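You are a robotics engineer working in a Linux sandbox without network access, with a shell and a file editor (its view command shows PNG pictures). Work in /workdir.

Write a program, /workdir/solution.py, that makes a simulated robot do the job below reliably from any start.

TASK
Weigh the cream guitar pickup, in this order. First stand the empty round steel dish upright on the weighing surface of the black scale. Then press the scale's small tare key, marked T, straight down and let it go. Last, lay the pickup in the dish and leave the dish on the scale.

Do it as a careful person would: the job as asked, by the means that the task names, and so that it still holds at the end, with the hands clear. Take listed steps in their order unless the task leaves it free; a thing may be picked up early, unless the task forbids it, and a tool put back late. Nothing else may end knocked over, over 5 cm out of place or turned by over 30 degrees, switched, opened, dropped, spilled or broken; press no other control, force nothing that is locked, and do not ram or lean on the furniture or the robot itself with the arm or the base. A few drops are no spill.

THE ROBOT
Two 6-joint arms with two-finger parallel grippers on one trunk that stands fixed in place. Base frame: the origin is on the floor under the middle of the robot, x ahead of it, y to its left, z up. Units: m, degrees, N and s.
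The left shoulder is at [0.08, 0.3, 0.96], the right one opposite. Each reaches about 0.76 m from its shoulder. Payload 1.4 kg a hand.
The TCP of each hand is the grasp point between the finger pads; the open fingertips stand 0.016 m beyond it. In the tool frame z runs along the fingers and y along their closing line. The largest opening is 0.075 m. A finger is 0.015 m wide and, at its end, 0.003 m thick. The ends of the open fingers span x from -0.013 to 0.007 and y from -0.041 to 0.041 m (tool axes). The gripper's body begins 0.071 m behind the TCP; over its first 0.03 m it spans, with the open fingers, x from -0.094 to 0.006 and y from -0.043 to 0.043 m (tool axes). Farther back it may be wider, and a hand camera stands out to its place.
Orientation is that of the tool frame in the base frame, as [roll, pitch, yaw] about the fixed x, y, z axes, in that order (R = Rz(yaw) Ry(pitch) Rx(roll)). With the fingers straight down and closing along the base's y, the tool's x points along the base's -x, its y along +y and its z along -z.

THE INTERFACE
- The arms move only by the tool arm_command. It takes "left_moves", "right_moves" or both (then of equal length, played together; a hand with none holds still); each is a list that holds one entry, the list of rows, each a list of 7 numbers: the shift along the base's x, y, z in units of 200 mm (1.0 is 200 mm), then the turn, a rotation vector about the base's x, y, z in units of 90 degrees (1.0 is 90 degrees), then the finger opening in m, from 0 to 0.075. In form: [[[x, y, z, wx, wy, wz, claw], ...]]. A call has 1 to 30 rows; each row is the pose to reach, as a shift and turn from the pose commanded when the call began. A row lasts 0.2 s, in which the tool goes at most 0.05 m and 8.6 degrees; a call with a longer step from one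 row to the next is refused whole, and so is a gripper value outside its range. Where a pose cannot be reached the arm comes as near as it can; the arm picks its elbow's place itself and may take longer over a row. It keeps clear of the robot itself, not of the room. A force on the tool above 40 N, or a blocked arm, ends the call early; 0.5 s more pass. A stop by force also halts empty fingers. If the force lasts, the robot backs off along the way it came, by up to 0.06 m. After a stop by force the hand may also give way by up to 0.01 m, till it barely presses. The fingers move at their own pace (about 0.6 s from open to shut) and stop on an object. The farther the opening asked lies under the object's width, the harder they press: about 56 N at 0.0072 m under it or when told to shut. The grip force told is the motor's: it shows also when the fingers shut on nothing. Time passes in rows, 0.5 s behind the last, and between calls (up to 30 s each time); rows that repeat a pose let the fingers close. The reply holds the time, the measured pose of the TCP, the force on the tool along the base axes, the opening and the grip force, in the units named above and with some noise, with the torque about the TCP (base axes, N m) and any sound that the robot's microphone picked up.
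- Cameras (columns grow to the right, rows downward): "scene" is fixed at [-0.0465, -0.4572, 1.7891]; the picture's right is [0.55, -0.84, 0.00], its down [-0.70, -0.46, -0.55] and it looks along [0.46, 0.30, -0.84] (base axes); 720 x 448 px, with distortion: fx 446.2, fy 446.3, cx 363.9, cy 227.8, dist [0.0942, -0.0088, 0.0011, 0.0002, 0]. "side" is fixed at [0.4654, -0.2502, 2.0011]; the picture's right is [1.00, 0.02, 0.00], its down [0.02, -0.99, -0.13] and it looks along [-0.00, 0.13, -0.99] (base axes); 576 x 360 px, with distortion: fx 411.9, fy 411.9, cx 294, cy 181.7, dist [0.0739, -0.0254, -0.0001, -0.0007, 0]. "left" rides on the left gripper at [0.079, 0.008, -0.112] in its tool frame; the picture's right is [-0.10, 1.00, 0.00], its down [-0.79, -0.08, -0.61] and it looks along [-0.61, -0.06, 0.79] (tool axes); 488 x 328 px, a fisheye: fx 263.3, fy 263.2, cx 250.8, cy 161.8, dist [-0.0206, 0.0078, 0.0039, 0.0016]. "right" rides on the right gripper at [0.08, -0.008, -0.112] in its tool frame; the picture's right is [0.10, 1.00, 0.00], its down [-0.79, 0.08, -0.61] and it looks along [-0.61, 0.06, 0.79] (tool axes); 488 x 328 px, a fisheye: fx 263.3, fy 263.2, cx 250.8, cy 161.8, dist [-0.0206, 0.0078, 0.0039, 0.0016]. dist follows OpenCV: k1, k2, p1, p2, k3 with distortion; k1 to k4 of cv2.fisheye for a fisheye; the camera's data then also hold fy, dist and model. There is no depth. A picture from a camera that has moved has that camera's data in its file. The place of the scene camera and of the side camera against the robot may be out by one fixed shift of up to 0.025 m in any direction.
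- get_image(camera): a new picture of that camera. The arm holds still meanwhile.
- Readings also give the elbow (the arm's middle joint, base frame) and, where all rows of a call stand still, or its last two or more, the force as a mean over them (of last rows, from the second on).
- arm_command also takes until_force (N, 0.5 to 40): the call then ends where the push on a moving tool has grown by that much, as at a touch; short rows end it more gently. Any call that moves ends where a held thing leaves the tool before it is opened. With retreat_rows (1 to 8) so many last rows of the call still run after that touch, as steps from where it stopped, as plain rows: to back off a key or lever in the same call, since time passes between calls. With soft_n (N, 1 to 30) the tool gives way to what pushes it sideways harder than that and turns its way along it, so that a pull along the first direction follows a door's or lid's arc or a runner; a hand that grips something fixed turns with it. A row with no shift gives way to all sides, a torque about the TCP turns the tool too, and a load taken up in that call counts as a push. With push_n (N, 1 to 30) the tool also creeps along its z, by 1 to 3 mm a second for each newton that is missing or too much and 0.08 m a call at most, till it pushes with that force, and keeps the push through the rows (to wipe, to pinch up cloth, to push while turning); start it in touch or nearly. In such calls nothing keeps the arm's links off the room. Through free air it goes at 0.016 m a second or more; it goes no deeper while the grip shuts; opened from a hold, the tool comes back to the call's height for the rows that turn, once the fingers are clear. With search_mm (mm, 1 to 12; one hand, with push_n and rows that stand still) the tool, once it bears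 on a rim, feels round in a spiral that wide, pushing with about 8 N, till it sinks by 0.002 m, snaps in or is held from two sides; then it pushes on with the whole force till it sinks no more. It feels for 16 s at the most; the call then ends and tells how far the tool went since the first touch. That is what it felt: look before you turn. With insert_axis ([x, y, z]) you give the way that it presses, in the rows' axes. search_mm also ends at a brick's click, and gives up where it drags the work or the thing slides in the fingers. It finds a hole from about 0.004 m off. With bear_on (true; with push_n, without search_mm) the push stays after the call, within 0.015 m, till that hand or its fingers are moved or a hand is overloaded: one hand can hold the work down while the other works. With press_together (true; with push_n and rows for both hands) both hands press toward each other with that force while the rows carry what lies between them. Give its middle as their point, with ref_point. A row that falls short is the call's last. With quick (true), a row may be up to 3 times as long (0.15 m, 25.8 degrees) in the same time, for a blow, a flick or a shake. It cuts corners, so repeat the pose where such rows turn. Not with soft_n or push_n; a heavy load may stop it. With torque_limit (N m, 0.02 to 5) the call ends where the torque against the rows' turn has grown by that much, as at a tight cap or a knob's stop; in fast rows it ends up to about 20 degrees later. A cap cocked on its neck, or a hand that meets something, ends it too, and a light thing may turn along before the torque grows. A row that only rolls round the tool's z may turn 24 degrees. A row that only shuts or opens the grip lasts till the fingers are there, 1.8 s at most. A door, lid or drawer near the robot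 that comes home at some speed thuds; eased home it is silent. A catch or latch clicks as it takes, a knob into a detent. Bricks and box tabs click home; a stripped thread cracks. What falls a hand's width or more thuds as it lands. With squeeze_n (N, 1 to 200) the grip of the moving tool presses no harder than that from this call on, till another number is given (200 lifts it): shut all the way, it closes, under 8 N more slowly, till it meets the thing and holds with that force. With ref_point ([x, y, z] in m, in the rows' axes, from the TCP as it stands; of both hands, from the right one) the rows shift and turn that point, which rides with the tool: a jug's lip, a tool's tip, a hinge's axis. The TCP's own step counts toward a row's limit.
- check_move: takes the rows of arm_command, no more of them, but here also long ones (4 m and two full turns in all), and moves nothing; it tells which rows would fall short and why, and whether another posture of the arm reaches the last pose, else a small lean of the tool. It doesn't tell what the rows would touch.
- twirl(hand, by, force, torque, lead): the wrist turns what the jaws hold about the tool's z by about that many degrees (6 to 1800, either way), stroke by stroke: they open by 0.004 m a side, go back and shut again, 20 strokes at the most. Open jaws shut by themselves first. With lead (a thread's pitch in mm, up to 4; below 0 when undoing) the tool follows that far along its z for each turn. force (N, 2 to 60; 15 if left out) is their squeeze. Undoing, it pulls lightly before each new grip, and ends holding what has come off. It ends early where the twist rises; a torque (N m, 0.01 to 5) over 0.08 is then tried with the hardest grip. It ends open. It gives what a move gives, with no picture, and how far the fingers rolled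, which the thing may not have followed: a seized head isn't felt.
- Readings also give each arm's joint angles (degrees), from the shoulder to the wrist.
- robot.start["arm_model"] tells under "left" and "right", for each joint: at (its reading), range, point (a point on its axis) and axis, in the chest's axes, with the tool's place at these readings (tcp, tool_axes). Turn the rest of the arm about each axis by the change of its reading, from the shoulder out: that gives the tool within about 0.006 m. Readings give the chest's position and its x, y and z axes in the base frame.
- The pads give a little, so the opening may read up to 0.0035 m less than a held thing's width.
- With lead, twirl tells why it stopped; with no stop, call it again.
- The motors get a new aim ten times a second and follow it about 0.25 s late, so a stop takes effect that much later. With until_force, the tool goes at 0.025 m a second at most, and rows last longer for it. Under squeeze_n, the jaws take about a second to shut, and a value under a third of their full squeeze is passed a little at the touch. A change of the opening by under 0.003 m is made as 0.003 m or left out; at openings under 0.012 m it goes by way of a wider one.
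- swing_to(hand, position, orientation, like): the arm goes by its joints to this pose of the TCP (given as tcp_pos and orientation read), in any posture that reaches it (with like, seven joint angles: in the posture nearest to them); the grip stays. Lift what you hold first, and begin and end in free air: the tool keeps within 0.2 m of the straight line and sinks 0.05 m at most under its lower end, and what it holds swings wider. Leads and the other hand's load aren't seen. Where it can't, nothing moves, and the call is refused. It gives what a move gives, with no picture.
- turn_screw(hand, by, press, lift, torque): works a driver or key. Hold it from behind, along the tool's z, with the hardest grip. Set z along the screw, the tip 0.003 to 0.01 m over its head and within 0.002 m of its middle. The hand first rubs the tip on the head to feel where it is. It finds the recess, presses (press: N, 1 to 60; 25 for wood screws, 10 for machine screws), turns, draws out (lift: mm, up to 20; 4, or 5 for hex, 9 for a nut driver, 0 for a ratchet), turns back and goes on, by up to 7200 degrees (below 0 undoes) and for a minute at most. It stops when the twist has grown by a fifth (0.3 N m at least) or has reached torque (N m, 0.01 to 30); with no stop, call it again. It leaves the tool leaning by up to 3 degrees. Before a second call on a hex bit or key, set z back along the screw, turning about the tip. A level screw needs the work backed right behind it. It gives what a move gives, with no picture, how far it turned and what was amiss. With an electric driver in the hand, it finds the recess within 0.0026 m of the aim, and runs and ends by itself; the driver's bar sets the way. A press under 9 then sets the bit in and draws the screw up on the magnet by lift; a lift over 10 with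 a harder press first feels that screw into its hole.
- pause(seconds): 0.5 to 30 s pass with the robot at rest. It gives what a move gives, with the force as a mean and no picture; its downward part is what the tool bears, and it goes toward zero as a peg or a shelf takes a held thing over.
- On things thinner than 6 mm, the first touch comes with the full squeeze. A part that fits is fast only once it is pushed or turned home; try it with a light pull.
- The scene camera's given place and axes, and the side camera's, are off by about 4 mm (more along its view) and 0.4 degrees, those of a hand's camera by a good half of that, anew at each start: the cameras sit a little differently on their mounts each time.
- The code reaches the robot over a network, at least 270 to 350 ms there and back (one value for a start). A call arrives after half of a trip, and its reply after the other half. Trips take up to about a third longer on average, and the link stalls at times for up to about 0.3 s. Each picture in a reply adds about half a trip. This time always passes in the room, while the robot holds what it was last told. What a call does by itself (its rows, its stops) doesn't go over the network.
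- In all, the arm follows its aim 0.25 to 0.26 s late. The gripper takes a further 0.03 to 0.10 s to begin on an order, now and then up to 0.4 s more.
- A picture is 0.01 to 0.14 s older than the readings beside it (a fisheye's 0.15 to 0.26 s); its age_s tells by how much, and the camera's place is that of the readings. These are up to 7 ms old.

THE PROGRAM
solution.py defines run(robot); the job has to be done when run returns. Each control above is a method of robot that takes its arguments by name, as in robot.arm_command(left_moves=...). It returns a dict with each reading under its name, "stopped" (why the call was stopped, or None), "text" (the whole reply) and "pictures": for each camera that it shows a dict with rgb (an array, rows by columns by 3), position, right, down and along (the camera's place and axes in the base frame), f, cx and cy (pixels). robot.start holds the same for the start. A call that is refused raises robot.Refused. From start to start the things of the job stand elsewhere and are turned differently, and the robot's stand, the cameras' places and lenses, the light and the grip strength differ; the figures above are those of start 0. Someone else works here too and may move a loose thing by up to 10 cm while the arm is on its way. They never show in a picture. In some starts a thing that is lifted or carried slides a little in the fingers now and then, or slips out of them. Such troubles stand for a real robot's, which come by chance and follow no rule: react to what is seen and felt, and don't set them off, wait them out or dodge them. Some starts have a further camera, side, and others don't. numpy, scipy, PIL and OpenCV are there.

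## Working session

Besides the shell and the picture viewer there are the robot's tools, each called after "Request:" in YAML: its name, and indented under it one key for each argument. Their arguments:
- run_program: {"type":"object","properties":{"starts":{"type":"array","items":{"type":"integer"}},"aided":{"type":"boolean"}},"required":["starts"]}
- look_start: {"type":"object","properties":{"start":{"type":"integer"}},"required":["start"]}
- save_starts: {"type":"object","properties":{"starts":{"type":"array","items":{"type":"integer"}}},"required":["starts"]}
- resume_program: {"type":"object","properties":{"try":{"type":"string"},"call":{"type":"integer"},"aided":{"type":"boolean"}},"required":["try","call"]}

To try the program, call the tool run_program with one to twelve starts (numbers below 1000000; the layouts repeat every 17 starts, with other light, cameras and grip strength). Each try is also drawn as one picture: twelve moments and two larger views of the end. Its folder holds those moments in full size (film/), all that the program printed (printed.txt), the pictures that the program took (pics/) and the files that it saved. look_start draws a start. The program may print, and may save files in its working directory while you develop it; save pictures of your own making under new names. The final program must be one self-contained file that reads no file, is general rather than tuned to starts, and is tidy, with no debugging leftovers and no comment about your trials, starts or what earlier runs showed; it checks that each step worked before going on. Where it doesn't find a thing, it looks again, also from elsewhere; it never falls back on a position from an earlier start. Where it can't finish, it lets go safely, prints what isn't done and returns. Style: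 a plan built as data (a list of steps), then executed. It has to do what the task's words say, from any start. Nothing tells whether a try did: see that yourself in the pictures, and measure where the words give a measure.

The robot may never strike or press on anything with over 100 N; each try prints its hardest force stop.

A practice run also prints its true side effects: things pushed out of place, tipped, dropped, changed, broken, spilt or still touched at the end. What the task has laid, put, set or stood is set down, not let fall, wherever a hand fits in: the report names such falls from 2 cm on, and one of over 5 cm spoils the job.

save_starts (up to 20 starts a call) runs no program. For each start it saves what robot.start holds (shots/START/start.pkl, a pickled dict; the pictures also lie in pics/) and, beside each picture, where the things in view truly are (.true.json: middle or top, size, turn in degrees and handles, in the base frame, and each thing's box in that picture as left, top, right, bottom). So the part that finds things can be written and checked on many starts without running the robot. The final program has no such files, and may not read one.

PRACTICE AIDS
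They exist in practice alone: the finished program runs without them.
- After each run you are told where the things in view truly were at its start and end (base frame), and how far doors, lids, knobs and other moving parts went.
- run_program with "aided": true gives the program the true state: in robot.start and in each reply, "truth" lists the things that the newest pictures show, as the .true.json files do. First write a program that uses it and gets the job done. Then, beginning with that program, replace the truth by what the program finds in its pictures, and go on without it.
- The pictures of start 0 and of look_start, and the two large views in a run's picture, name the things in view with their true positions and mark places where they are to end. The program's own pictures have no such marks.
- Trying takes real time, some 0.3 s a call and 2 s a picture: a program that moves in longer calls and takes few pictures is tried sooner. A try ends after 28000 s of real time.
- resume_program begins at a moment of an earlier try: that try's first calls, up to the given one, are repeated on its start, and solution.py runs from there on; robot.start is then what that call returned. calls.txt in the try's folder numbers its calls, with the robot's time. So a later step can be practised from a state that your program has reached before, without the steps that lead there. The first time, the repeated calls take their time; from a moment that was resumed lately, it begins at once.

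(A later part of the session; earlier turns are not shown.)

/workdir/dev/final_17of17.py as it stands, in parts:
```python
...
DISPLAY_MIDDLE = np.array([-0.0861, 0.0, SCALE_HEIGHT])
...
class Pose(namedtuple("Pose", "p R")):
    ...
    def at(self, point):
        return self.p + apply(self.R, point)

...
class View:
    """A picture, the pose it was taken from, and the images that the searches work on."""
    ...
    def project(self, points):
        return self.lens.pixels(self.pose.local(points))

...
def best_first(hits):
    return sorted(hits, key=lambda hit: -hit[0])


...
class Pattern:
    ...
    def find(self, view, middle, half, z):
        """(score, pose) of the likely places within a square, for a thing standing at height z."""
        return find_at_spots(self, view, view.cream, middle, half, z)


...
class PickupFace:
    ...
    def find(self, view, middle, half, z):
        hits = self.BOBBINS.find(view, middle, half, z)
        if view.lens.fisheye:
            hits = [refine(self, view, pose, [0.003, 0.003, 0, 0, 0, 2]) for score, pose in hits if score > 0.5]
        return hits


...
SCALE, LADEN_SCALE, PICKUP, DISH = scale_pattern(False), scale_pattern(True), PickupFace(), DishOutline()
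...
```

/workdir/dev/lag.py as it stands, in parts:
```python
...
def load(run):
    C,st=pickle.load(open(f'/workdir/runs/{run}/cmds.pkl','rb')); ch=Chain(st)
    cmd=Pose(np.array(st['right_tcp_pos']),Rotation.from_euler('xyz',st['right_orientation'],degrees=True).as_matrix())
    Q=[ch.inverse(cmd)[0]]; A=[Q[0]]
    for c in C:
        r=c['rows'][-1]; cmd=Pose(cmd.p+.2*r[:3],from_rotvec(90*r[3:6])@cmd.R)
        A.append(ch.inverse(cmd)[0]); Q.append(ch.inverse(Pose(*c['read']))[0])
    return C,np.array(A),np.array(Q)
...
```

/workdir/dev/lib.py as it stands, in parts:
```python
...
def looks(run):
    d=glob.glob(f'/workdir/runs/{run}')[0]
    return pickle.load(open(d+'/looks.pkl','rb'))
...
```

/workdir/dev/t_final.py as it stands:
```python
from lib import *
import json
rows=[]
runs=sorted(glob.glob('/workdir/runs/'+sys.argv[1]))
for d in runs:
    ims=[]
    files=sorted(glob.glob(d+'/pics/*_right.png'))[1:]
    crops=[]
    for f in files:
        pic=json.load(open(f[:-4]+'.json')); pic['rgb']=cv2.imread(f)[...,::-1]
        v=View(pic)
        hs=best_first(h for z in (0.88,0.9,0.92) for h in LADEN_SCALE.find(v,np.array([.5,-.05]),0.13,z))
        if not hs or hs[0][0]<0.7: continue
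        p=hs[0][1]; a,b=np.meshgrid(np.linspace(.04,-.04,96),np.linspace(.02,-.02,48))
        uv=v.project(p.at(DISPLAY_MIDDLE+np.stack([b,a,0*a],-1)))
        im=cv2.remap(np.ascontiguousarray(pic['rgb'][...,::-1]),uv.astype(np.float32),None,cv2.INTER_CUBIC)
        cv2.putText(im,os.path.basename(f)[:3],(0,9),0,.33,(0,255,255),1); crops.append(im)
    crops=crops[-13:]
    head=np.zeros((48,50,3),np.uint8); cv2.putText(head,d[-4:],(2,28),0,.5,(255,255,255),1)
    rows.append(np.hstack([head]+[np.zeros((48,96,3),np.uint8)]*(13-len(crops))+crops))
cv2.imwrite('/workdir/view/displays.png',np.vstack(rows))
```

```bash
cd /workdir/dev; cp ../solution.py final_key8.py; md5sum ../solution.py final_key8.py final_17of17.py; diff final_17of17.py final_key8.py; nproc; cat > t_last.py <<'E'
from lib import *
import json
from multiprocessing import Pool
def one(d):
    crops=[]
    for f in sorted(glob.glob(d+'/pics/*_right.png'))[-2:]:
        pic=json.load(open(f[:-4]+'.json')); pic['rgb']=cv2.imread(f)[...,::-1]
        v=View(pic)
        hs=best_first(h for z in (0.88,0.9,0.92) for h in LADEN_SCALE.find(v,np.array([.5,-.05]),0.13,z))
        if not hs or hs[0][0]<0.6: crops.append(np.zeros((48,96,3),np.uint8)); continue
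        p=hs[0][1]; a,b=np.meshgrid(np.linspace(.04,-.04,96),np.linspace(.02,-.02,48))
        uv=v.project(p.at(DISPLAY_MIDDLE+np.stack([b,a,0*a],-1)))
        crops.append(cv2.remap(np.ascontiguousarray(pic['rgb'][...,::-1]),uv.astype(np.float32),None,cv2.INTER_CUBIC))
    while len(crops)<2: crops.append(np.zeros((48,96,3),np.uint8))
    im=np.vstack([np.zeros((14,192,3),np.uint8),np.hstack(crops)])
    cv2.putText(im,os.path.basename(d).replace('start',''),(2,11),0,.42,(0,255,255),1)
    return im
runs=sorted(r for p in sys.argv[1:] for r in glob.glob('/workdir/runs/'+p))
with Pool(os.cpu_count()) as P: ims=P.map(one,runs)
while len(ims)%8: ims.append(np.zeros_like(ims[0]))
cv2.imwrite('/workdir/view/last.png',np.vstack([np.hstack(ims[i:i+8]) for i in range(0,len(ims),8)]))
E
time python3 t_last.py "01[4-9]_*" "02[0-5]_*" "03*"
```

```text
53287457949343a2caa82b7ec9f5428c  ../solution.py
53287457949343a2caa82b7ec9f5428c  final_key8.py
abeeac2fa29c60e524f2d59ab60ddf7d  final_17of17.py
65c65
< KEY_FORCE = 5.0  # added after the click, to take the key all the way down
---
> KEY_FORCE = 8.0  # added after the click, to take the key all the way down
2
real	2m7.429s
user	3m45.784s
sys	0m9.382s
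```

View /workdir/view/last.png

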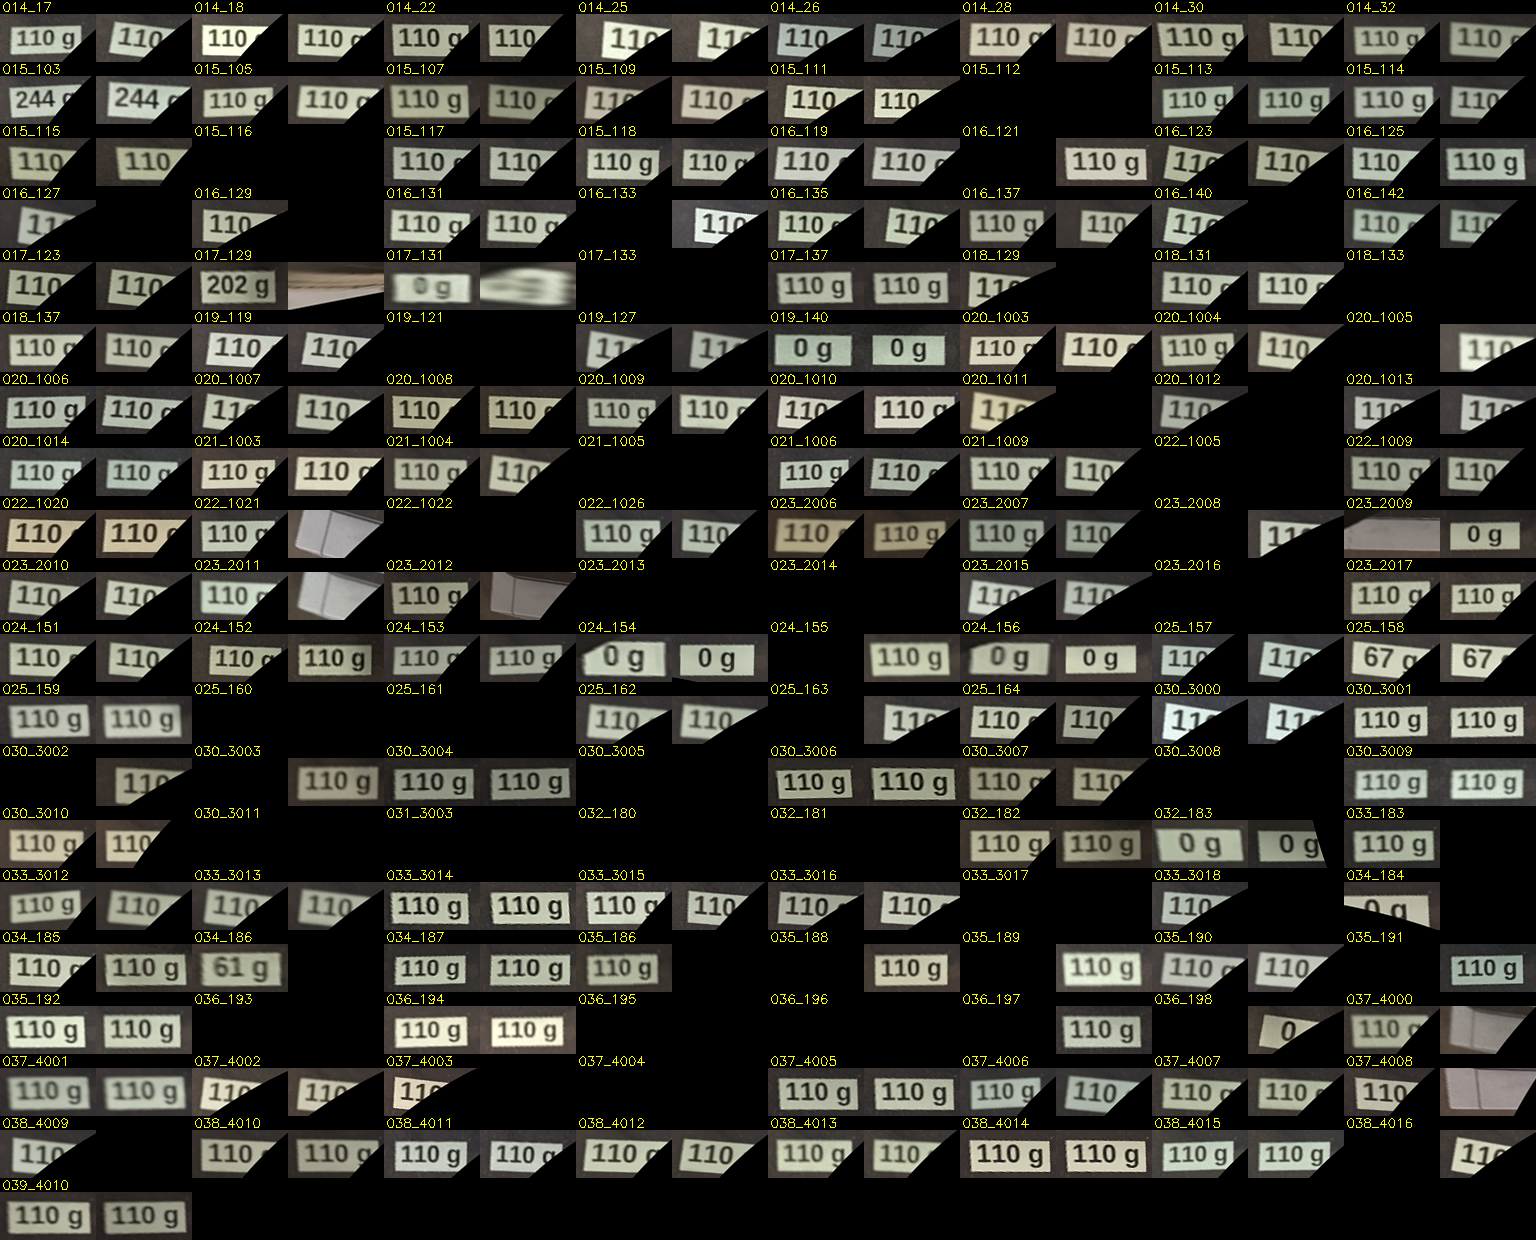

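```bash
cd /workdir/dev; sed -e "s#runs=sorted(glob.glob('/workdir/runs/'+sys.argv\[1\]))#runs=sorted(r for p in sys.argv[1:] for r in glob.glob('/workdir/runs/'+p))#" t_final.py > t_seq.py; python3 t_seq.py "015_*103" "017_*129" "025_*158" "034_*186"; for r in 015_start103 017_start129 025_start158 034_start186; do echo == $r; cat ../runs/$r/printed.txt | tail -5 | cut -c1-200; tail -32 ../runs/$r/dbg.txt | cut -c1-190; done
```

```text
== 015_start103
Done: the pickup lies in the dish on the tared scale.
  #58 t127 n3 g[ 658.9 -207.6  947.6] e[-0.6 -0.2  0.9] a0.1 F[-1.3 -0.1  1.4] gap 75.0/0   
 settle 1.1 trim [0. 0. 0. 0. 0. 0.] q [ 8.8 46.4 57.4 28.2 91.5 -1.8]
  #59 t129 n2 g[ 668.4 -206.2  925.6] e[1.  0.3 2.8] a0.4 F[ 0.  -0.4  1.3] gap 75.0/0   
  #60 t130 n1 g[ 668.4 -206.2  925.6] e[-2.2  0.7 -4.6] a0.6 F[3.1 1.5 3. ] gap 75.0/0   
 settle 5.1 trim [-0.1  0.1  0.1  0.1 -0.2 -0.1] q [ 8.8 49.6 57.8 25.  91.2 -1.9]
  #61 t132 n3 g[ 668.4 -206.2  925.6] e[-2.2  0.5 -4.7] a0.5 F[-2.1  0.1  0.6] gap 67.1/54   
  #62 t134 n6 g[ 649.7 -208.2  959.5] e[-1.2  0.9 -3.4] a0.5 F[ 5.8  1.3 -1.1] gap 67.1/54   
  #63 t136 n1 g[ 649.7 -208.2  959.5] e[ 0.7 -0.3 -2.2] a0.2 F[ 1.   0.6 -3.1] gap 67.1/54   
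 settle 2.3 trim [ 0.  -0.5 -0.4 -0.6 -0.   0. ] q [ 8.8 44.6 58.3 29.6 91.4 -1.9]
  #64 t141 n18 g[ 559.7    2.4 1000.8] e[-4.3 -0.8 13. ] a0.9 F[-8.4 -5.8 -4.2] gap 67.1/54   
  #65 t142 n1 g[ 559.7    2.4 1000.8] e[-0.8 -0.6  2. ] a0.3 F[-3.1 -2.1 -1.6] gap 67.1/54   
 settle 2.2 trim [ 0.  -0.5 -0.4 -0.6 -0.   0. ] q [31.2 40.7 54.7 36.7 91.5 -1.8]
MEASURE #66 dish score 0.59 [591.   24.5 918.9] tilt 0.4 vs expected [ 1.7  5.5 -1.9] [ 0.4 -0.2  0. ] ERR [ 3.4  1.3 -2.7] yaw -30.6 true tilt 0
  #67 t145 n4 g[572.5  14.6 968.9] e[-1.8 -1.9  0.9] a0.3 F[-4.  -4.4 -2.5] gap 67.1/54   
 settle 2.8 trim [ 0.  -0.5 -0.4 -0.6 -0.   0. ] q [31.6 44.9 55.  32.4 91.9 -1.6]
== set_down
  #68 t147 n3 g[576.9  17.2 956.9] e[-1.6 -2.1  0.7] a0.2 F[-6.6 -3.3 -2.9] gap 67.1/54   
  #69 t149 n6 g[579.8  19.  948.9] e[0.2 0.3 6.4] a0.5 F[-2.5 -1.9  1. ] gap 67.1/54   
  #70 t151 n5 g[579.8  19.  944.9] e[ 4.7  2.9 10.2] a2.1 F[3.1 2.4 3.6] gap 67.1/53   
== let_go
  #71 t153 n2 g[584.6  21.9 955.1] e[0.6 0.5 0.5] a0.5 F[-4.1 -1.3 -1.8] gap 67.1/54   
  #72 t155 n3 g[584.6  21.9 955.1] e[0.8 0.2 0.6] a0.5 F[0.7 0.7 0.3] gap 75.0/0   
  #73 t156 n1 g[585.4  22.1 955.7] e[ 0.2 -0.2  0. ] a0.0 F[2.2 1.5 1.2] gap 75.0/0   
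  #74 t159 n6 g[ 565.9   10.2 1005.7] e[-0.7  0.1 -4.1] a0.7 F[-0.1 -0.7 -2.1] gap 75.0/0   
  #75 t160 n2 g[ 533.1  -12.8 1017.1] e[-0.   0.8  0.2] a0.3 F[1.9 1.3 0. ] gap 75.0/0   
LOOK #76 scale_seen False weight None q [ 0.1 -1.1  1.3  0.9 -1.3  2. ] scale [583.5  24.  903.7] 0.6 slack [0. 0. 0.]
SPOT dish [590.7  19.7 921.7] 0.0 score 0.49 ERR [ 3.2 -3.3  0. ] yaw -30.6 true tilt 0
  #77 t163 n1 g[ 519.6  -18.3 1033.2] e[0.1 1.3 0.4] a0.2 F[5.5 3.4 2.3] gap 75.0/0   
LOOK #78 scale_seen False weight None q [ 0.1 -1.1  1.3  0.9 -1.3  2. ] scale [583.5  24.  903.7] 0.6 slack [0. 0. 0.]
SPOT pickup [602.6  34.2 935.7] 121.6 score 0.88 ERR [3.2 3.  0. ] yaw -0.0 true tilt 0
== withdraw
  #79 t170 n15 g[ 400. -350. 1030.] e[-2.2  0.1 -2.2] a0.3 F[ 5.  -1.   2.1] gap 75.0/0   
== 017_start129
Trying to stand the dish on the scale: there is no way to look there.
Trying to stand the dish on the scale: there is no way to look there.
Trying to stand the dish on the scale: there is no way to look there.
Trying to stand the dish on the scale: there is no way to look there.
Not done: stand the dish on the scale; press the tare key; lay the pickup in the dish
  #37 t92 n12 g[ 524.8 -238.8 1082.7] e[ 1.7  1.5 -0.1] a0.1 F[-5.8 -1.8 -4.2] gap 75.1/0   
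LOOK #38 scale_seen True weight True q [-0.   0.3  0.7  2.8 -0.5 -1.8] scale [ 575.7 -112.7  898.3] 0.1 slack [ 0.5 -0.2 -0.3]
SPOT dish None
  #39 t96 n12 g[ 446.4  -34.3 1020.8] e[-0.6 -0.7 -0.3] a0.4 F[-0.5 -1.2  0.9] gap 75.1/0   
LOOK #40 scale_seen True weight True q [-0.   0.3  0.8  2.9 -0.4 -1.8] scale [ 575.1 -112.9  898.2] 0.2 slack [-0.1 -0.2  0. ]
SPOT dish None
  #41 t101 n12 g[ 599.2 -265.1  986.5] e[-0.3 -0.2 -1.3] a0.6 F[6.4 0.5 2.2] gap 75.1/0   
LOOK #42 scale_seen False weight None q [-0.   0.3  0.8  2.9 -0.4 -1.8] scale [ 575.1 -112.9  898.2] 0.2 slack [0. 0. 0.]
SPOT dish [ 963.1 -252.4  898.2] 0.0 score 0.54 ERR [383.5 -38.8 -13. ] yaw -4.2 true tilt 20
== move_dish TROUBLE there is no way to look there
== recover
== move_dish
== move_dish TROUBLE there is no way to look there
== recover
== move_dish
== move_dish TROUBLE there is no way to look there
== recover
== move_dish
== move_dish TROUBLE there is no way to look there
== recover
== move_dish
== move_dish TROUBLE there is no way to look there
== recover
== move_dish
== move_dish TROUBLE there is no way to look there
== recover
== move_dish
== move_dish TROUBLE there is no way to look there
== recover
== recover
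== withdraw
  #43 t105 n9 g[ 400. -350. 1030.] e[-1.3  0.2 -1.2] a0.4 F[ 4.2 -0.5  3.3] gap 75.1/0   
== 025_start158
Trying to lay the pickup in the dish: dropped on purpose.
Done: the pickup lies in the dish on the tared scale.
  #87 t214 n1 g[ 605.6 -209.8  946.1] e[ 1.5 -0.2  3.4] a0.3 F[ 5.1 -0.1  0.6] gap 74.5/0   
  #88 t215 n1 g[ 605.6 -209.8  946.1] e[-0.   0.  -1.5] a0.1 F[ 2.5 -0.9  0.8] gap 74.5/0   
 settle 1.5 trim [-0.  -0.1  0.3 -0.3 -0.2 -0.1] q [  3.9  36.3  73.6  26.4  64.7 -31.8]
  #89 t218 n6 g[ 612.9 -203.7  924.1] e[-0.3 -0.1  1.4] a0.4 F[-0.6 -0.5  1.5] gap 74.5/0   
 settle 1.5 trim [-0.  -0.1  0.3 -0.3 -0.2 -0.1] q [  4.6  38.6  74.4  22.9  65.2 -31.4]
  #90 t220 n3 g[ 612.9 -203.7  924.1] e[0.4 0.3 1.2] a0.4 F[-1.7 -0.6  1.6] gap 66.5/58   
  #91 t222 n6 g[ 599.7 -214.7  965.5] e[ 0.8 -0.  -2.3] a0.2 F[ 3.2  0.8 -1.8] gap 66.5/57   
  #92 t224 n1 g[ 599.7 -214.7  965.5] e[-1.   0.4 -3.7] a0.7 F[ 4.5  0.2 -0.8] gap 66.5/57   
 settle 3.9 trim [ 0.  -0.5 -0.3 -0.5 -0.2  0. ] q [  3.4  34.4  72.6  29.7  64.5 -32. ]
  #93 t228 n16 g[ 565.5   -3.1 1005.2] e[-3.5 -1.7 -2.4] a1.1 F[ 0.7 -0.4 -1.3] gap 66.5/57   
  #94 t230 n1 g[ 565.5   -3.1 1005.2] e[-1.6 -1.2 -0.8] a0.5 F[-1.3 -1.  -0.4] gap 66.5/57   
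 settle 2.2 trim [ 0.  -0.5 -0.3 -0.5 -0.2  0. ] q [30.5 40.6 54.  36.1 90.1 -5.8]
MEASURE #95 dish score 0.48 [598.2  21.3 915. ] tilt 3.1 vs expected [-2.2  3.9 -3. ] [-1.4  2.7  0. ] ERR [ 1.9 -0.1 -5.5] yaw -14.5 true tilt 0
  #96 t233 n7 g[574.6   7.4 972.2] e[-1.3 -1.8  0.9] a0.6 F[-0.7 -1.   0.4] gap 66.5/57   
 settle 2.4 trim [ 0.  -0.5 -0.3 -0.5 -0.2  0. ] q [31.  43.8 55.6 31.4 90.4 -5.7]
== set_down
  #97 t235 n3 g[579.1  10.1 960.2] e[-2.  -1.1  0.3] a0.7 F[-0.7 -0.8  0. ] gap 66.5/57   
  #98 t238 n6 g[582.1  11.8 952.2] e[0.9 0.7 6. ] a0.9 F[-5.4 -3.8  0.6] gap 66.5/57   
  #99 t240 n4 g[582.1  11.8 948.2] e[1.4 0.4 9.9] a0.9 F[-1.4 -0.4  3.1] gap 66.5/57   
== let_go
  #100 t242 n2 g[583.5  12.2 958.2] e[-0.4 -0.8  1. ] a0.1 F[-5.3 -2.6 -2.6] gap 66.5/57   
  #101 t244 n3 g[583.5  12.2 958.2] e[-0.3 -1.   1.1] a0.1 F[-3.5 -1.7 -0.8] gap 74.9/0   
  #102 t245 n1 g[583.2  11.2 959.3] e[ 0.1 -0.1  0.1] a0.0 F[ 0.1 -0.1 -0.3] gap 74.9/0   
  #103 t248 n6 g[ 564.1   -0.2 1009.3] e[ 0.1  0.3 -5. ] a0.6 F[-0.1  0.2 -2.5] gap 74.9/0   
  #104 t250 n3 g[ 523.1  -28.1 1030.7] e[ 0.2  1.4 -1.1] a0.3 F[3.9 2.1 0.7] gap 74.9/0   
LOOK #105 scale_seen True weight None q [ 0.2 -0.5  0.7  2.4 -0.1  2.9] scale [578.6  18.1 902.7] 0.4 slack [ 0.7  0.4 -0.3]
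SPOT dish [598.9  17.6 920.7] 0.0 score 0.51  ERR [ 1.3 -3.7  0. ] yaw -14.4 true tilt 0
  #106 t253 n1 g[ 522.9  -24.1 1033.5] e[-0.5  0.1  0.8] a0.2 F[-5.6 -4.5 -2.8] gap 74.9/0   
LOOK #107 scale_seen False weight None q [ 0.2 -0.5  0.7  2.4 -0.1  2.9] scale [578.6  18.1 902.7] 0.4 slack [0. 0. 0.]
SPOT pickup [597.4  22.9 934.7] 124.8 score 0.88  ERR [0.8 1.6 0. ] yaw 0.4 true tilt 0
== withdraw
  #108 t261 n15 g[ 400. -350. 1030.] e[-0.2  1.4 -1.3] a0.7 F[ 4.8 -0.6  2. ] gap 74.9/0   
== 034_start186
Trying to lay the pickup in the dish: the pickup is nowhere to be seen.
Trying to lay the pickup in the dish: there is no way to take the pickup.
Trying to lay the pickup in the dish: the pickup is nowhere to be seen.
Trying to lay the pickup in the dish: there is no way to take the pickup.
Not done: lay the pickup in the dish
LOOK #204 scale_seen False weight None q [-0.   0.4 -0.4  0.3 -1.3  1.6] scale [646.7 -11.  899.9] 0.2 slack [0. 0. 0.]
SPOT pickup None
  #205 t1382 n14 g[ 539.5 -373.4  996.8] e[-0.2 -0.2 -3.1] a0.5 F[ 4.7 -1.6  0.9] gap 74.5/0   
LOOK #206 scale_seen False weight None q [-0.   0.4 -0.4  0.3 -1.3  1.6] scale [646.7 -11.  899.9] 0.2 slack [0. 0. 0.]
SPOT pickup None
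  #207 t1389 n12 g[ 539.9 -225.   997. ] e[-0.3  0.7 -0.3] a0.2 F[-5.8 -1.1 -2.2] gap 74.5/0   
LOOK #208 scale_seen True weight True q [-0.   0.4 -0.4  0.3 -1.3  1.6] scale [646.7 -10.9 899.8] 0.2 slack [-0.4 -0.  -0.3]
SPOT pickup [ 695.8 -130.7  899.8] -139.6 score 0.66 BACK ERR [ 21.7  -7.9 -11. ] yaw -82.8 true tilt 17
  #209 t1406 n5 g[ 608.9 -153.7  998.5] e[-0.8 -0.4  0.3] a0.4 F[-8.1 -2.9 -3. ] gap 74.5/0   
LOOK #210 scale_seen True weight False q [-0.   0.4 -0.4  0.3 -1.3  1.6] scale [646.8 -11.1 899.8] 0.2 slack [-0.1 -0.6  0.2]
SPOT pickup None
  #211 t1437 n10 g[ 532.7  -80.  1010.1] e[-0.5 -0.3 -6. ] a0.9 F[ 2.8  1.5 -0.2] gap 74.5/0   
LOOK #212 scale_seen True weight False q [-0.1  0.4 -0.4  0.3 -1.3  1.6] scale [646.9 -11.3 899.9] 0.2 slack [0.4 0.  0.1]
SPOT pickup None
  #213 t1465 n15 g[530.   54.5 983.1] e[ 0.4 -0.5 -0.2] a0.3 F[-5.9 -4.4 -2. ] gap 74.5/0   
LOOK #214 scale_seen True weight True q [-0.   0.5 -0.5  0.3 -1.3  1.6] scale [646.9 -10.7 899.5] 0.2 slack [0.4 0.6 0.2]
SPOT pickup None
== move_pickup TROUBLE the pickup is nowhere to be seen
== recover
== move_pickup
  #215 t1499 n14 g[ 610.7 -156.9  998.9] e[-0.3 -0.2 -2.6] a0.6 F[6.9 2.1 2.1] gap 74.5/0   
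LOOK #216 scale_seen True weight True q [ 0.   0.5 -0.5  0.3 -1.3  1.6] scale [646.6 -10.4 899.5] 0.3 slack [-0.3  0.8 -0.2]
SPOT pickup None
  #217 t1534 n14 g[ 400. -350. 1030.] e[0.1 0.9 0.6] a0.3 F[5.2 0.3 2.7] gap 74.5/0   
  #220 t1540 n12 g[ 584.7 -147.7 1006.4] e[-1.3  0.5 -0.5] a0.4 F[-6.7 -0.8 -2.7] gap 74.5/0   
LOOK #221 scale_seen False weight None q [ 0.   0.5 -0.5  0.3 -1.3  1.6] scale [646.6 -10.4 899.5] 0.3 slack [0. 0. 0.]
SPOT pickup [ 685.8 -124.6  899.5] -78.2 score 0.65 BACK ERR [ 11.6  -2.3 -11. ] yaw -21.4 true tilt 17
GRASP cost inf Grip(name='pickup', opening=0.058, least_gap=0.031, most_gap=0.04, release=0.011, weight=1.2)
== move_pickup TROUBLE there is no way to take the pickup
== recover
== withdraw
  #222 t1571 n12 g[ 400. -350. 1030.] e[-0.7  0.1 -0.1] a0.3 F[2.5 0.8 0.9] gap 74.5/0   
```

View /workdir/view/displays.png

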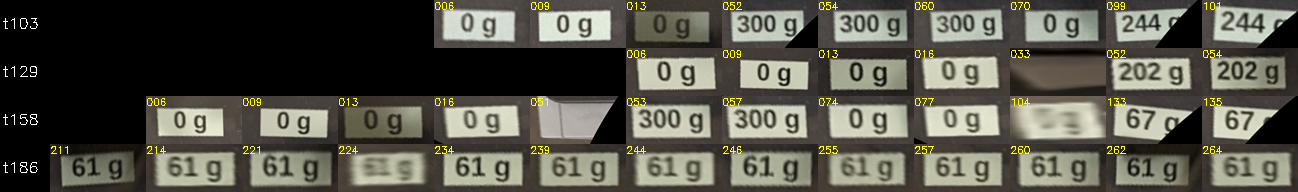

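```bash
cd /workdir; sed -n 1100,1284p solution.py; head -5 runs/041_start5012/calls.txt
```

```text
class Eyes:
    """Finds things with the cameras and keeps the room's record of them."""

    def __init__(self, robot, arm, room, planner):
        self.robot, self.arm, self.room, self.planner = robot, arm, room, planner
        self.fixed_views = {name: View(picture) for name, picture in robot.start["pictures"].items()
                            if name in FIXED_CAMERAS}
        self.roll = 0  # of the hand about its fingers, which sets the side that the camera looks from
        self.scale_seen = False  # in the newest view
        self.shows_weight = None  # on the display in the newest view; None where it could not be read
        arm.calibration.learn_mount(View(robot.start["pictures"][HAND]), arm.gap)

    def start_afresh(self):
        """Drop all that was learnt from the scale, since a wrong match would spoil every later one."""
        self.arm.calibration.forget(Calibration.JOINTS, 0)
        self.arm.calibration.forget(Calibration.SCALE, [0, 0, BENCH_HEIGHT, 0])
        self.room.poses.pop("scale", None)
        self.room.bench = BENCH_HEIGHT

    def picture(self, camera):
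        return self.robot.get_image(camera=camera)["pictures"][camera]

    def view(self):
        """What the hand's camera shows past the fingers."""
        view = View(self.picture(HAND), self.arm.camera)
        for part in hand_parts(self.arm.gap):
            view.hide(self.arm.pose.carry(part))
        return view

    def look(self):
        """A view that also improves the calibration if it shows the scale."""
        self.arm.calibration.forget(Calibration.SLACK, 0)
        view = self.view()
        self.scale_seen, self.shows_weight = False, None
        if "scale" in self.room.poses:
            self.sight_scale(view, self.room.poses["scale"].at(DISPLAY_MIDDLE), 0.03)
        return view

    def without(self, view, name, points):
        """The view without a thing or a part of it, which might hide others, mirror them or pass for them."""
        rest = copy.deepcopy(view)
        if name in self.room.poses:
            rest.hide(self.room.poses[name].carry(points))
        return rest

    def sight_scale(self, view, middle, half):
        """Measure the scale if its display shows within a square round a point."""
        calibration, room, past = self.arm.calibration, self.room, self.without(view, "dish", DISH_POINTS)
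        if "scale" in room.poses:
            hits = [hit for pattern in (SCALE, LADEN_SCALE) for hit in pattern.find(past, middle, half, room.bench)]
            hits.append(refine(LADEN_SCALE, past, room.poses["scale"], THINGS["scale"].play))
        else:  # before the calibration, the camera may be well above or below where it is read
            hits = [hit for z in room.bench + np.linspace(-0.04, 0.04, 5) for hit in SCALE.find(past, middle, half, z)]
        for score, guess in best_first(hit for hit in hits if within_reach(hit[1]))[:3]:
            if score > THINGS["scale"].least_score and calibration.learn_scale(past, self.arm.joints, guess):
                scale = calibration.scale(calibration.state)
                room.bench, view.pose = scale.p[2], self.arm.camera
                room.put("scale", scale)
                self.scale_seen, self.shows_weight = True, display_shows_weight(view, scale)
                return

    def hits(self, name, finder, view, near, half):
        """(score, pose) of the likely places within a square round a point, on whatever would bear the thing there."""
        room = self.room
        levels = {room.support(name, point) for point in area(near, half, half / 3, 0).reshape(-1, 3)}
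        return [hit for z in levels for hit in finder.find(view, near, half, z) if room.support(name, hit[1].p) == z]

    def choose(self, name, hits):
        """The pose of the best hit that is good enough, else None."""
        room = self.room
        for score, pose in best_first(hits):
            known = name in room.seen and flat_distance(pose.p, room.poses[name].p) < 0.015
            if within_reach(pose) and score > room.things[name].least_score * (LENIENCE if known else 1):
                return pose
        return None

    def tumbled_pickup(self, view, near, half, postures, rival=0):
        """The pickup's pose if it lies within the square in one of these ways; the room notes which."""
        room, past = self.room, self.without(view, "dish", DISH_POINTS)
        for score, pose, thing in best_first((*hit, thing) for thing in postures
                                             for hit in self.hits("pickup", thing.finder, past, near, half)):
            plausible = within_reach(pose) and flat_distance(pose.p, room.released["pickup"]) < STRAY
            if plausible and score > max(thing.least_score, rival):
                room.things["pickup"] = thing
                return pose
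        return None

    def spot(self, name, view, near, half):
        """The pose of a thing if the view shows it within a square round a point, else None."""
        room = self.room
        if name == "scale":
            if not self.scale_seen:
                self.sight_scale(view, near, half + 0.03)
            return room.poses["scale"] if self.scale_seen else None
        if name == "pickup":
            view = self.without(view, "scale", DISPLAY_EDGES.points)
        room.things[name] = THINGS[name]
        pose = self.choose(name, self.hits(name, THINGS[name].finder, view, near, half))
        if name not in room.released:
            return pose
        if name == "dish":
            return pose or self.choose(name, DISH.find_fallen(view, room.released[name], 0.06, room.bench))
        if pose:  # its face on edge or aslant may pass for a level top
            return self.tumbled_pickup(view, pose.p, 0.04, [ON_SIDE, PROPPED], PICKUP.score(view, pose)) or pose
        return self.tumbled_pickup(view, near, half, [ON_SIDE, ON_BACK, PROPPED])

    def measure(self, name, view, expected, play=None, pivot=ORIGIN):
        """The exact pose of a thing that should be at about the expected one."""
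        thing = self.room.things[name]
        score, pose = refine(thing.finder, view, expected, play or thing.play, pivot)
        if score < LENIENCE * thing.least_score:
            self.room.seen.discard(name)
            raise Trouble(f"the {name} is not where it was")
        return pose

    def suggestions(self, name):
        """Places that the fixed cameras suggest; those that they agree on come first."""
        thing = THINGS[name]
        hits = [(score / thing.least_score, pose.at(thing.mark)) for view in self.fixed_views.values()
                for score, pose in thing.finder.find(view, BENCH_MIDDLE, BENCH_HALF[1], self.room.bench)
                if within_reach(pose)]
        rated = [(sum(other ** 4 for other, at in hits if flat_distance(at, place) < 0.06), place)
                 for _, place in hits]
        places = []
        for _, place in best_first(rated):
            if all(flat_distance(place, earlier) > 0.06 for earlier in places):
                places.append(place)
        return places[:3]

    def places(self, name):
        """Where to look for a thing: where it was, where the fixed cameras suggest, then all over the bench."""
        if name in self.room.poses:
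            yield self.room.poses[name].at(THINGS[name].mark)
        else:
            yield from self.suggestions(name)[:1]
        self.planner.travel(self.planner.waiting_pose())
        self.fixed_views = {camera: View(self.picture(camera)) for camera in self.fixed_views}
        yield from self.suggestions(name)
        for y in np.linspace(-0.75, 0.75, 5) * BENCH_HALF[1]:
            yield BENCH_MIDDLE + y * Y_AXIS

    def look_at(self, place, roll):
        """A view of a place, or None if the hand cannot get to see it."""
        pose, cost = self.planner.viewpoint(np.append(place[:2], self.room.support("pickup", place)), roll)
        if np.isinf(cost):
            return None
        self.arm.opening = WIDE_OPEN
        self.planner.travel(pose)
        return self.look()

    def change_side(self):
        self.roll = wrapped(self.roll + 40, 120)

    def sight(self, name, place):
        """Look for a thing round a place, and again if it lies off to a side; returns its pose or None."""
        for _ in range(3):
            view = self.look_at(place, self.roll)
            pose = view and self.spot(name, view, place, 0.13)
            if pose is None:
                break
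            self.room.put(name, pose)
            aimed, place = place, pose.at(THINGS[name].mark)
            if flat_distance(aimed, place) < 0.05:
                self.room.free_up_to(name)
                return pose
        self.room.seen.discard(name)
        self.change_side()
        return None

    def search(self, name):
        """Look for a thing in one place after another; tells whether it was found."""
        return any(self.sight(name, place) for place in self.places(name))

    def locate(self, name):
        if not self.search(name):
            raise Trouble(f"the {name} is nowhere to be seen")
        return self.room.poses[name]


# ---------------------------------------------------------------- the job

# hold: the tool's pose on the thing; refuge: the tool's pose for putting it down if something goes wrong
Load = namedtuple("Load", "grip hold refuge")


1 2.6 s arm_command
2 6.5 s arm_command
3 16.9 s arm_command
4 17.3 s get_image
5 29.9 s arm_command
```

```bash
cd /workdir; cat > dev/x_head.py <<'E'
import numpy as np, cv2
class H:
    def __init__(s, robot):
        s.r, s.reading, s.at, s.claw = robot, robot.start, np.zeros(3), 0.075
    def go(s, to, claw=None, step=0.01, **k):
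        to = np.array(to, float)
        if claw is not None: s.claw = claw
        n = max(int(np.ceil(np.linalg.norm(to - s.at) / step)), 1)
        rows = [[*((to - s.at) * min(i / n, 1) / 0.2), 0, 0, 0, s.claw] for i in range(1, n + 3)]
        s.reading = s.r.arm_command(right_moves=[rows], **k); s.at = to
        s.say("go")
    def say(s, w):
        r = s.reading
        print(w, r["time"], r["right_tcp_pos"], r["right_ft_force"], r["right_finger_gap"], r["stopped"])
    def pic(s, name):
        p = s.r.get_image(camera="right")["pictures"]["right"]
        cv2.imwrite(f"x_{name}.png", p["rgb"][..., ::-1])
E
cat dev/x_head.py > solution.py; cat >> solution.py <<'E'
def run(robot):
    h = H(robot); h.say("start")
    up, view = [-0.02, -0.01, 0.05], [-0.09, -0.04, 0.08]
    h.go(up); h.go(view); h.pic("1_first")
    robot.pause(seconds=25); h.pic("2_waited")
    h.go(up); h.go([0, 0, 0.002], step=0.005); h.go([0, 0, 0.002], claw=0.0); h.go([0, 0, 0.002], claw=0.075)
    h.go(up); h.go(view); h.pic("3_regripped")
    h.go(up); h.go([0, 0, 0.0], step=0.005); h.go([0, 0, 0.0], claw=0.0); h.go(up); h.go(view); h.pic("4_lifted")
    h.go(up); h.go([0, 0, 0.0], step=0.004); h.go([0, 0, 0.0], claw=0.075); h.go(up); h.go(view); h.pic("5_back")
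E
```

```text
(no output)
```

Request:
resume_program:
  try: "041_start5012"
  call: 72

```text
start 5012: the program ran to its end; ended at 265 s after 24 calls; force stops 0; side effects: none; picture: runs/042_start5012/film.png
truly, at the start (base frame, m): steel parts dish middle [0.628, -0.487, 0.921], turned 10.0 degrees; bench scale pan top [0.608, -0.062, 0.918], turned -90.0 degrees; bench scale tare button middle [0.504, -0.117, 0.919], slid to -0.0 (shut 0.0, open 0.002); cream humbucker pickup middle [0.628, -0.232, 0.909], turned -87.0 degrees; parts dish top [0.628, -0.487, 0.914], turned 10.0 degrees; bench scale middle [0.59, -0.062, 0.909], turned -90.0 degrees
truly, at the end (base frame, m): steel parts dish middle [0.606, -0.059, 0.939], turned 55.0 degrees; bench scale pan top [0.608, -0.062, 0.918], turned -90.0 degrees; bench scale tare button middle [0.504, -0.117, 0.919], slid to -0.0 (shut 0.0, open 0.002); cream humbucker pickup middle [0.606, -0.075, 0.941], turned -74.0 degrees; parts dish top [0.606, -0.059, 0.932], turned 55.0 degrees; bench scale middle [0.59, -0.062, 0.909], turned -90.0 degrees; water bottle middle [0.81, 0.008, 1.006], turned -180.0 degrees; black control knob middle [0.794, -0.265, 0.993], turned -180.0 degrees; lid middle [0.81, 0.008, 1.11], turned 180.0 degrees; potentiometer middle [0.794, -0.265, 1.073], turned 180.0 degrees; neck screw middle [0.778, -0.268, 0.915], turned -171.0 degrees; third left parts cabinet drawer middle [0.813, -0.264, 1.002], slid to 0.0 (shut 0.0, open 0.125); second left parts cabinet drawer middle [0.813, -0.264, 1.075], slid to 0.0 (shut 0.0, open 0.125); bottom left parts cabinet drawer middle [0.813, -0.264, 0.929], slid to 0.0 (shut 0.0, open 0.125); black control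 knob middle [0.829, -0.265, 0.993], turned -180.0 degrees; top left parts cabinet drawer middle [0.813, -0.264, 1.148], slid to 0.0 (shut 0.0, open 0.125)
truly, parts that move: bench scale tare button slides from 0 (shut) to 2 (open) mm: -0 at the start, -0 to 2 on the way, -0 at the end; third second parts cabinet drawer slides from 0 (shut) to 125 (open) mm: 0 at the start, 0 to 0 on the way, 0 at the end; second second parts cabinet drawer slides from 0 (shut) to 125 (open) mm: 0 at the start, 0 to 0 on the way, 0 at the end; third left parts cabinet drawer slides from 0 (shut) to 125 (open) mm: 0 at the start, 0 to 0 on the way, 0 at the end; second left parts cabinet drawer slides from 0 (shut) to 125 (open) mm: 0 at the start, 0 to 0 on the way, 0 at the end; bottom second parts cabinet drawer slides from 0 (shut) to 125 (open) mm: 0 at the start, 0 to 0 on the way, 0 at the end; third third parts cabinet drawer slides from 0 (shut) to 125 (open) mm: 0 at the start, 0 to 0 on the way, 0 at the end; bottom left parts cabinet drawer slides from 0 (shut) to 125 (open) mm: 0 at the start, 0 to 0 on the way, 0 at the end
start 185.4 [0.5945, -0.0559, 0.9689] [0.5, -0.7, 0.6] 0.075 None
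go 187.9 [0.5755, -0.0642, 1.0098] [3.4, 1.0, -0.3] 0.075 None
go 190.9 [0.5035, -0.0948, 1.046] [6.1, 2.0, 3.0] 0.075 None
go 220.9 [0.573, -0.0647, 1.0231] [-6.6, -2.3, -3.2] 0.075 None
go 224.4 [0.5935, -0.055, 0.9809] [-1.0, -0.1, 1.2] 0.075 None
go 226.3 [0.5959, -0.0536, 0.9816] [-0.2, 0.1, 1.3] 0.0 None
go 228.2 [0.5963, -0.0535, 0.9817] [0.5, 1.2, 2.2] 0.075 None
go 230.8 [0.5748, -0.0648, 1.0067] [-0.1, -0.3, -3.3] 0.075 None
go 234.0 [0.5046, -0.0953, 1.0446] [5.0, 2.1, 2.1] 0.075 None
go 237.6 [0.5731, -0.0647, 1.0246] [-7.3, -3.9, -3.3] 0.075 None
go 241.1 [0.5932, -0.0553, 0.9813] [-7.2, -2.6, -0.1] 0.075 None
go 242.9 [0.5956, -0.054, 0.9816] [-6.4, -2.6, -0.4] 0.0 None
go 245.4 [0.576, -0.0635, 1.0077] [2.4, 2.8, -1.7] 0.0 None
go 248.5 [0.5048, -0.0955, 1.0439] [4.6, 2.6, 1.8] 0.0 None
go 252.1 [0.5737, -0.0642, 1.023] [-6.7, -3.7, -3.4] 0.0 None
go 256.2 [0.594, -0.0546, 0.9818] [1.2, 0.5, 3.4] 0.0 None
go 258.2 [0.5961, -0.0534, 0.9818] [-2.2, -0.2, 1.0] 0.0748 None
go 260.8 [0.5752, -0.064, 1.0068] [-0.6, 0.3, -2.6] 0.0748 None
go 263.9 [0.505, -0.0956, 1.044] [4.4, 2.8, 1.5] 0.0748 None
```

```bash
cd /workdir; cat > dev/x_show.py <<'E'
import cv2,glob,sys,numpy as np,os
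fs=sorted(glob.glob('/workdir/runs/'+sys.argv[1]+'/**/x_*.png',recursive=True)); ims=[]
for f in fs:
    im=cv2.imread(f)[::-1,::-1].copy(); cv2.putText(im,os.path.basename(f)[2:-4],(4,16),0,.55,(0,255,255),2); ims.append(im)
while len(ims)%3: ims.append(ims[0]*0)
cv2.imwrite('/workdir/view/x.png',np.vstack([np.hstack(ims[i:i+3]) for i in range(0,len(ims),3)]))
E
python3 dev/x_show.py "042_*"
```

```text
(no output)
```

View /workdir/view/x.png

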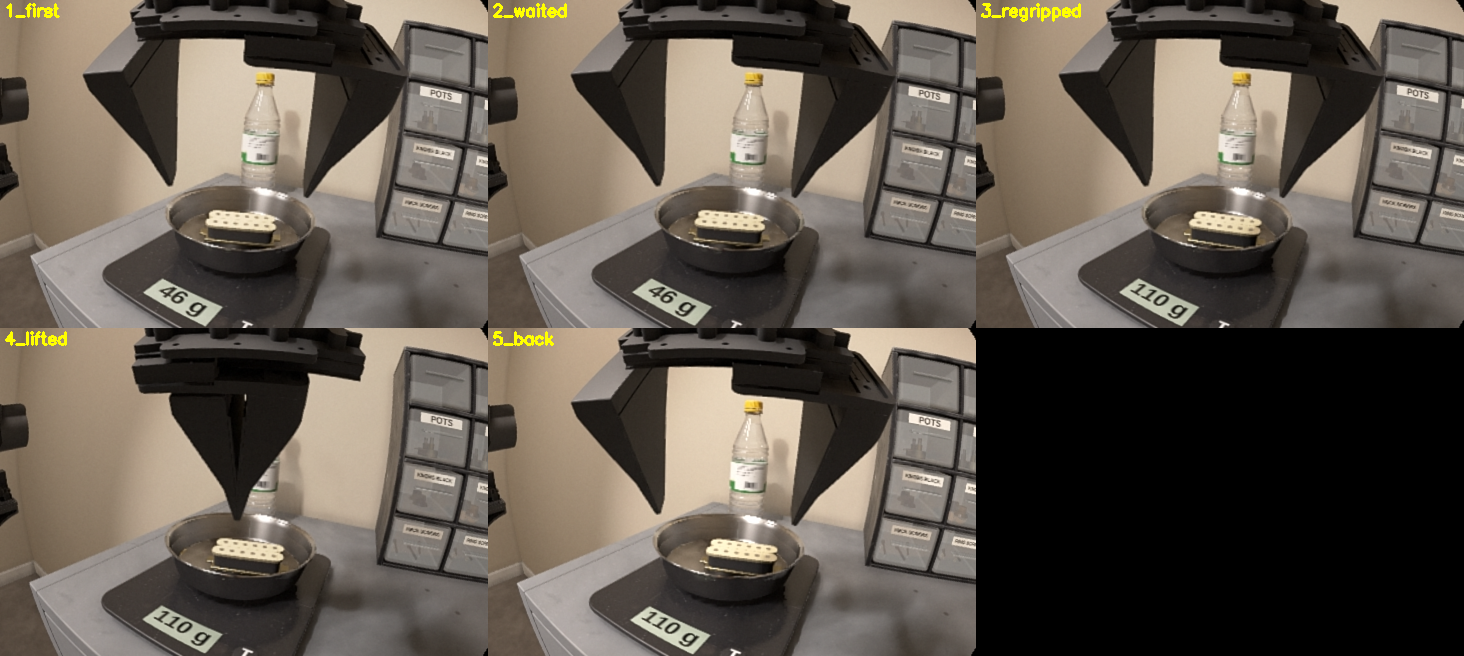

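```bash
cd /workdir; cat >> dev/x_head.py <<'E'
from scipy.spatial.transform import Rotation as Rot
def watch(robot, target):
    R = Rot.from_euler("z", -70, degrees=True).as_matrix() @ Rot.from_euler("y", -25, degrees=True).as_matrix() @ np.diag([-1., 1, -1])
    sight = np.array([-0.61, -0.06, 0.79]) - 0.3 * np.array([-0.79, -0.08, -0.61]); sight /= np.linalg.norm(sight)
    p = np.array(target) - R @ (np.array([0.079, 0.008, -0.112]) + 0.36 * sight)
    print("left to", p)
    robot.swing_to(hand="left", position=p.tolist(), orientation=Rot.from_matrix(R).as_euler("xyz", degrees=True).tolist())
def lpic(robot, name):
    cv2.imwrite(f"x_{name}.png", robot.get_image(camera="left")["pictures"]["left"]["rgb"][..., ::-1])
E
cat dev/x_head.py > solution.py; cat >> solution.py <<'E'
def run(robot):
    h = H(robot); h.claw = 0; h.say("start")
    watch(robot, [0.52, -0.062, 0.918])
    lpic(robot, "1_held")
    h.go([0, 0, 0], claw=0.075); lpic(robot, "2_open")
    h.go([-0.02, -0.01, 0.05]); lpic(robot, "3_away")
E
```

```text
(no output)
```

Request:
resume_program:
  try: "041_start5012"
  call: 70

```text
start 5012: the program crashed; ended at 183 s after 1 calls; force stops 0; side effects: cream pickup is still touched; picture: runs/043_start5012/film.png
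truly, at the start (base frame, m): steel parts dish middle [0.628, -0.487, 0.921], turned 10.0 degrees; bench scale pan top [0.608, -0.062, 0.918], turned -90.0 degrees; bench scale tare button middle [0.504, -0.117, 0.919], slid to -0.0 (shut 0.0, open 0.002); cream humbucker pickup middle [0.628, -0.232, 0.909], turned -87.0 degrees; parts dish top [0.628, -0.487, 0.914], turned 10.0 degrees; bench scale middle [0.59, -0.062, 0.909], turned -90.0 degrees
truly, at the end (base frame, m): steel parts dish middle [0.606, -0.059, 0.939], turned 55.0 degrees; bench scale pan top [0.608, -0.062, 0.918], turned -90.0 degrees; bench scale tare button middle [0.504, -0.117, 0.919], slid to -0.0 (shut 0.0, open 0.002); cream humbucker pickup middle [0.603, -0.062, 0.941], turned -67.0 degrees; parts dish top [0.606, -0.059, 0.932], turned 55.0 degrees; bench scale middle [0.59, -0.062, 0.909], turned -90.0 degrees; water bottle middle [0.81, 0.008, 1.006], turned -180.0 degrees; neck screw middle [0.79, -0.24, 0.915], turned -180.0 degrees; lid middle [0.81, 0.008, 1.11], turned 180.0 degrees; neck screw middle [0.778, -0.268, 0.915], turned -171.0 degrees; black control knob middle [0.794, -0.265, 0.993], turned -180.0 degrees; bottom left parts cabinet drawer middle [0.813, -0.264, 0.929], slid to 0.0 (shut 0.0, open 0.125); third left parts cabinet drawer middle [0.813, -0.264, 1.002], slid to 0.0 (shut 0.0, open 0.125); potentiometer middle [0.794, -0.265, 1.073], turned 180.0 degrees; neck screw middle [0.802, -0.285, 0.915], turned 171.0 degrees; black control knob middle [0.829, -0.265, 0.993], turned -180.0 degrees
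truly, parts that move: bench scale tare button slides from 0 (shut) to 2 (open) mm: -0 at the start, -0 to 2 on the way, -0 at the end; third second parts cabinet drawer slides from 0 (shut) to 125 (open) mm: 0 at the start, 0 to 0 on the way, 0 at the end; second second parts cabinet drawer slides from 0 (shut) to 125 (open) mm: 0 at the start, 0 to 0 on the way, 0 at the end; third left parts cabinet drawer slides from 0 (shut) to 125 (open) mm: 0 at the start, 0 to 0 on the way, 0 at the end; second left parts cabinet drawer slides from 0 (shut) to 125 (open) mm: 0 at the start, 0 to 0 on the way, 0 at the end; bottom second parts cabinet drawer slides from 0 (shut) to 125 (open) mm: 0 at the start, 0 to 0 on the way, 0 at the end; third third parts cabinet drawer slides from 0 (shut) to 125 (open) mm: 0 at the start, 0 to 0 on the way, 0 at the end; bottom left parts cabinet drawer slides from 0 (shut) to 125 (open) mm: 0 at the start, 0 to 0 on the way, 0 at the end
start 182.0 [0.5942, -0.0556, 0.9686] [-6.9, -4.3, -2.7] 0.0668 None
left to [0.47636027 0.07085066 1.09992412]
Traceback (most recent call last):
  File "solution.py", line 29, in run
    watch(robot, [0.52, -0.062, 0.918])
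    ~~~~~^^^^^^^^^^^^^^^^^^^^^^^^^^^^^^
  File "solution.py", line 24, in watch
    robot.swing_to(hand="left", position=p.tolist(), orientation=Rot.from_matrix(R).as_euler("xyz", degrees=True).tolist())
    ~~~~~~~~~~~~~~^^^^^^^^^^^^^^^^^^^^^^^^^^^^^^^^^^^^^^^^^^^^^^^^^^^^^^^^^^^^^^^^^^^^^^^^^^^^^^^^^^^^^^^^^^^^^^^^^^^^^^^^^
Refused: it found no way there; nothing moved
```

```bash
cd /workdir; python3 dev/x_show.py "043_*"
```

```text
Traceback (most recent call last):
  File "/workdir/dev/x_show.py", line 6, in <module>
    cv2.imwrite('/workdir/view/x.png',np.vstack([np.hstack(ims[i:i+3]) for i in range(0,len(ims),3)]))
                                      ~~~~~~~~~^^^^^^^^^^^^^^^^^^^^^^^^^^^^^^^^^^^^^^^^^^^^^^^^^^^^^^
ValueError: need at least one array to concatenate
```

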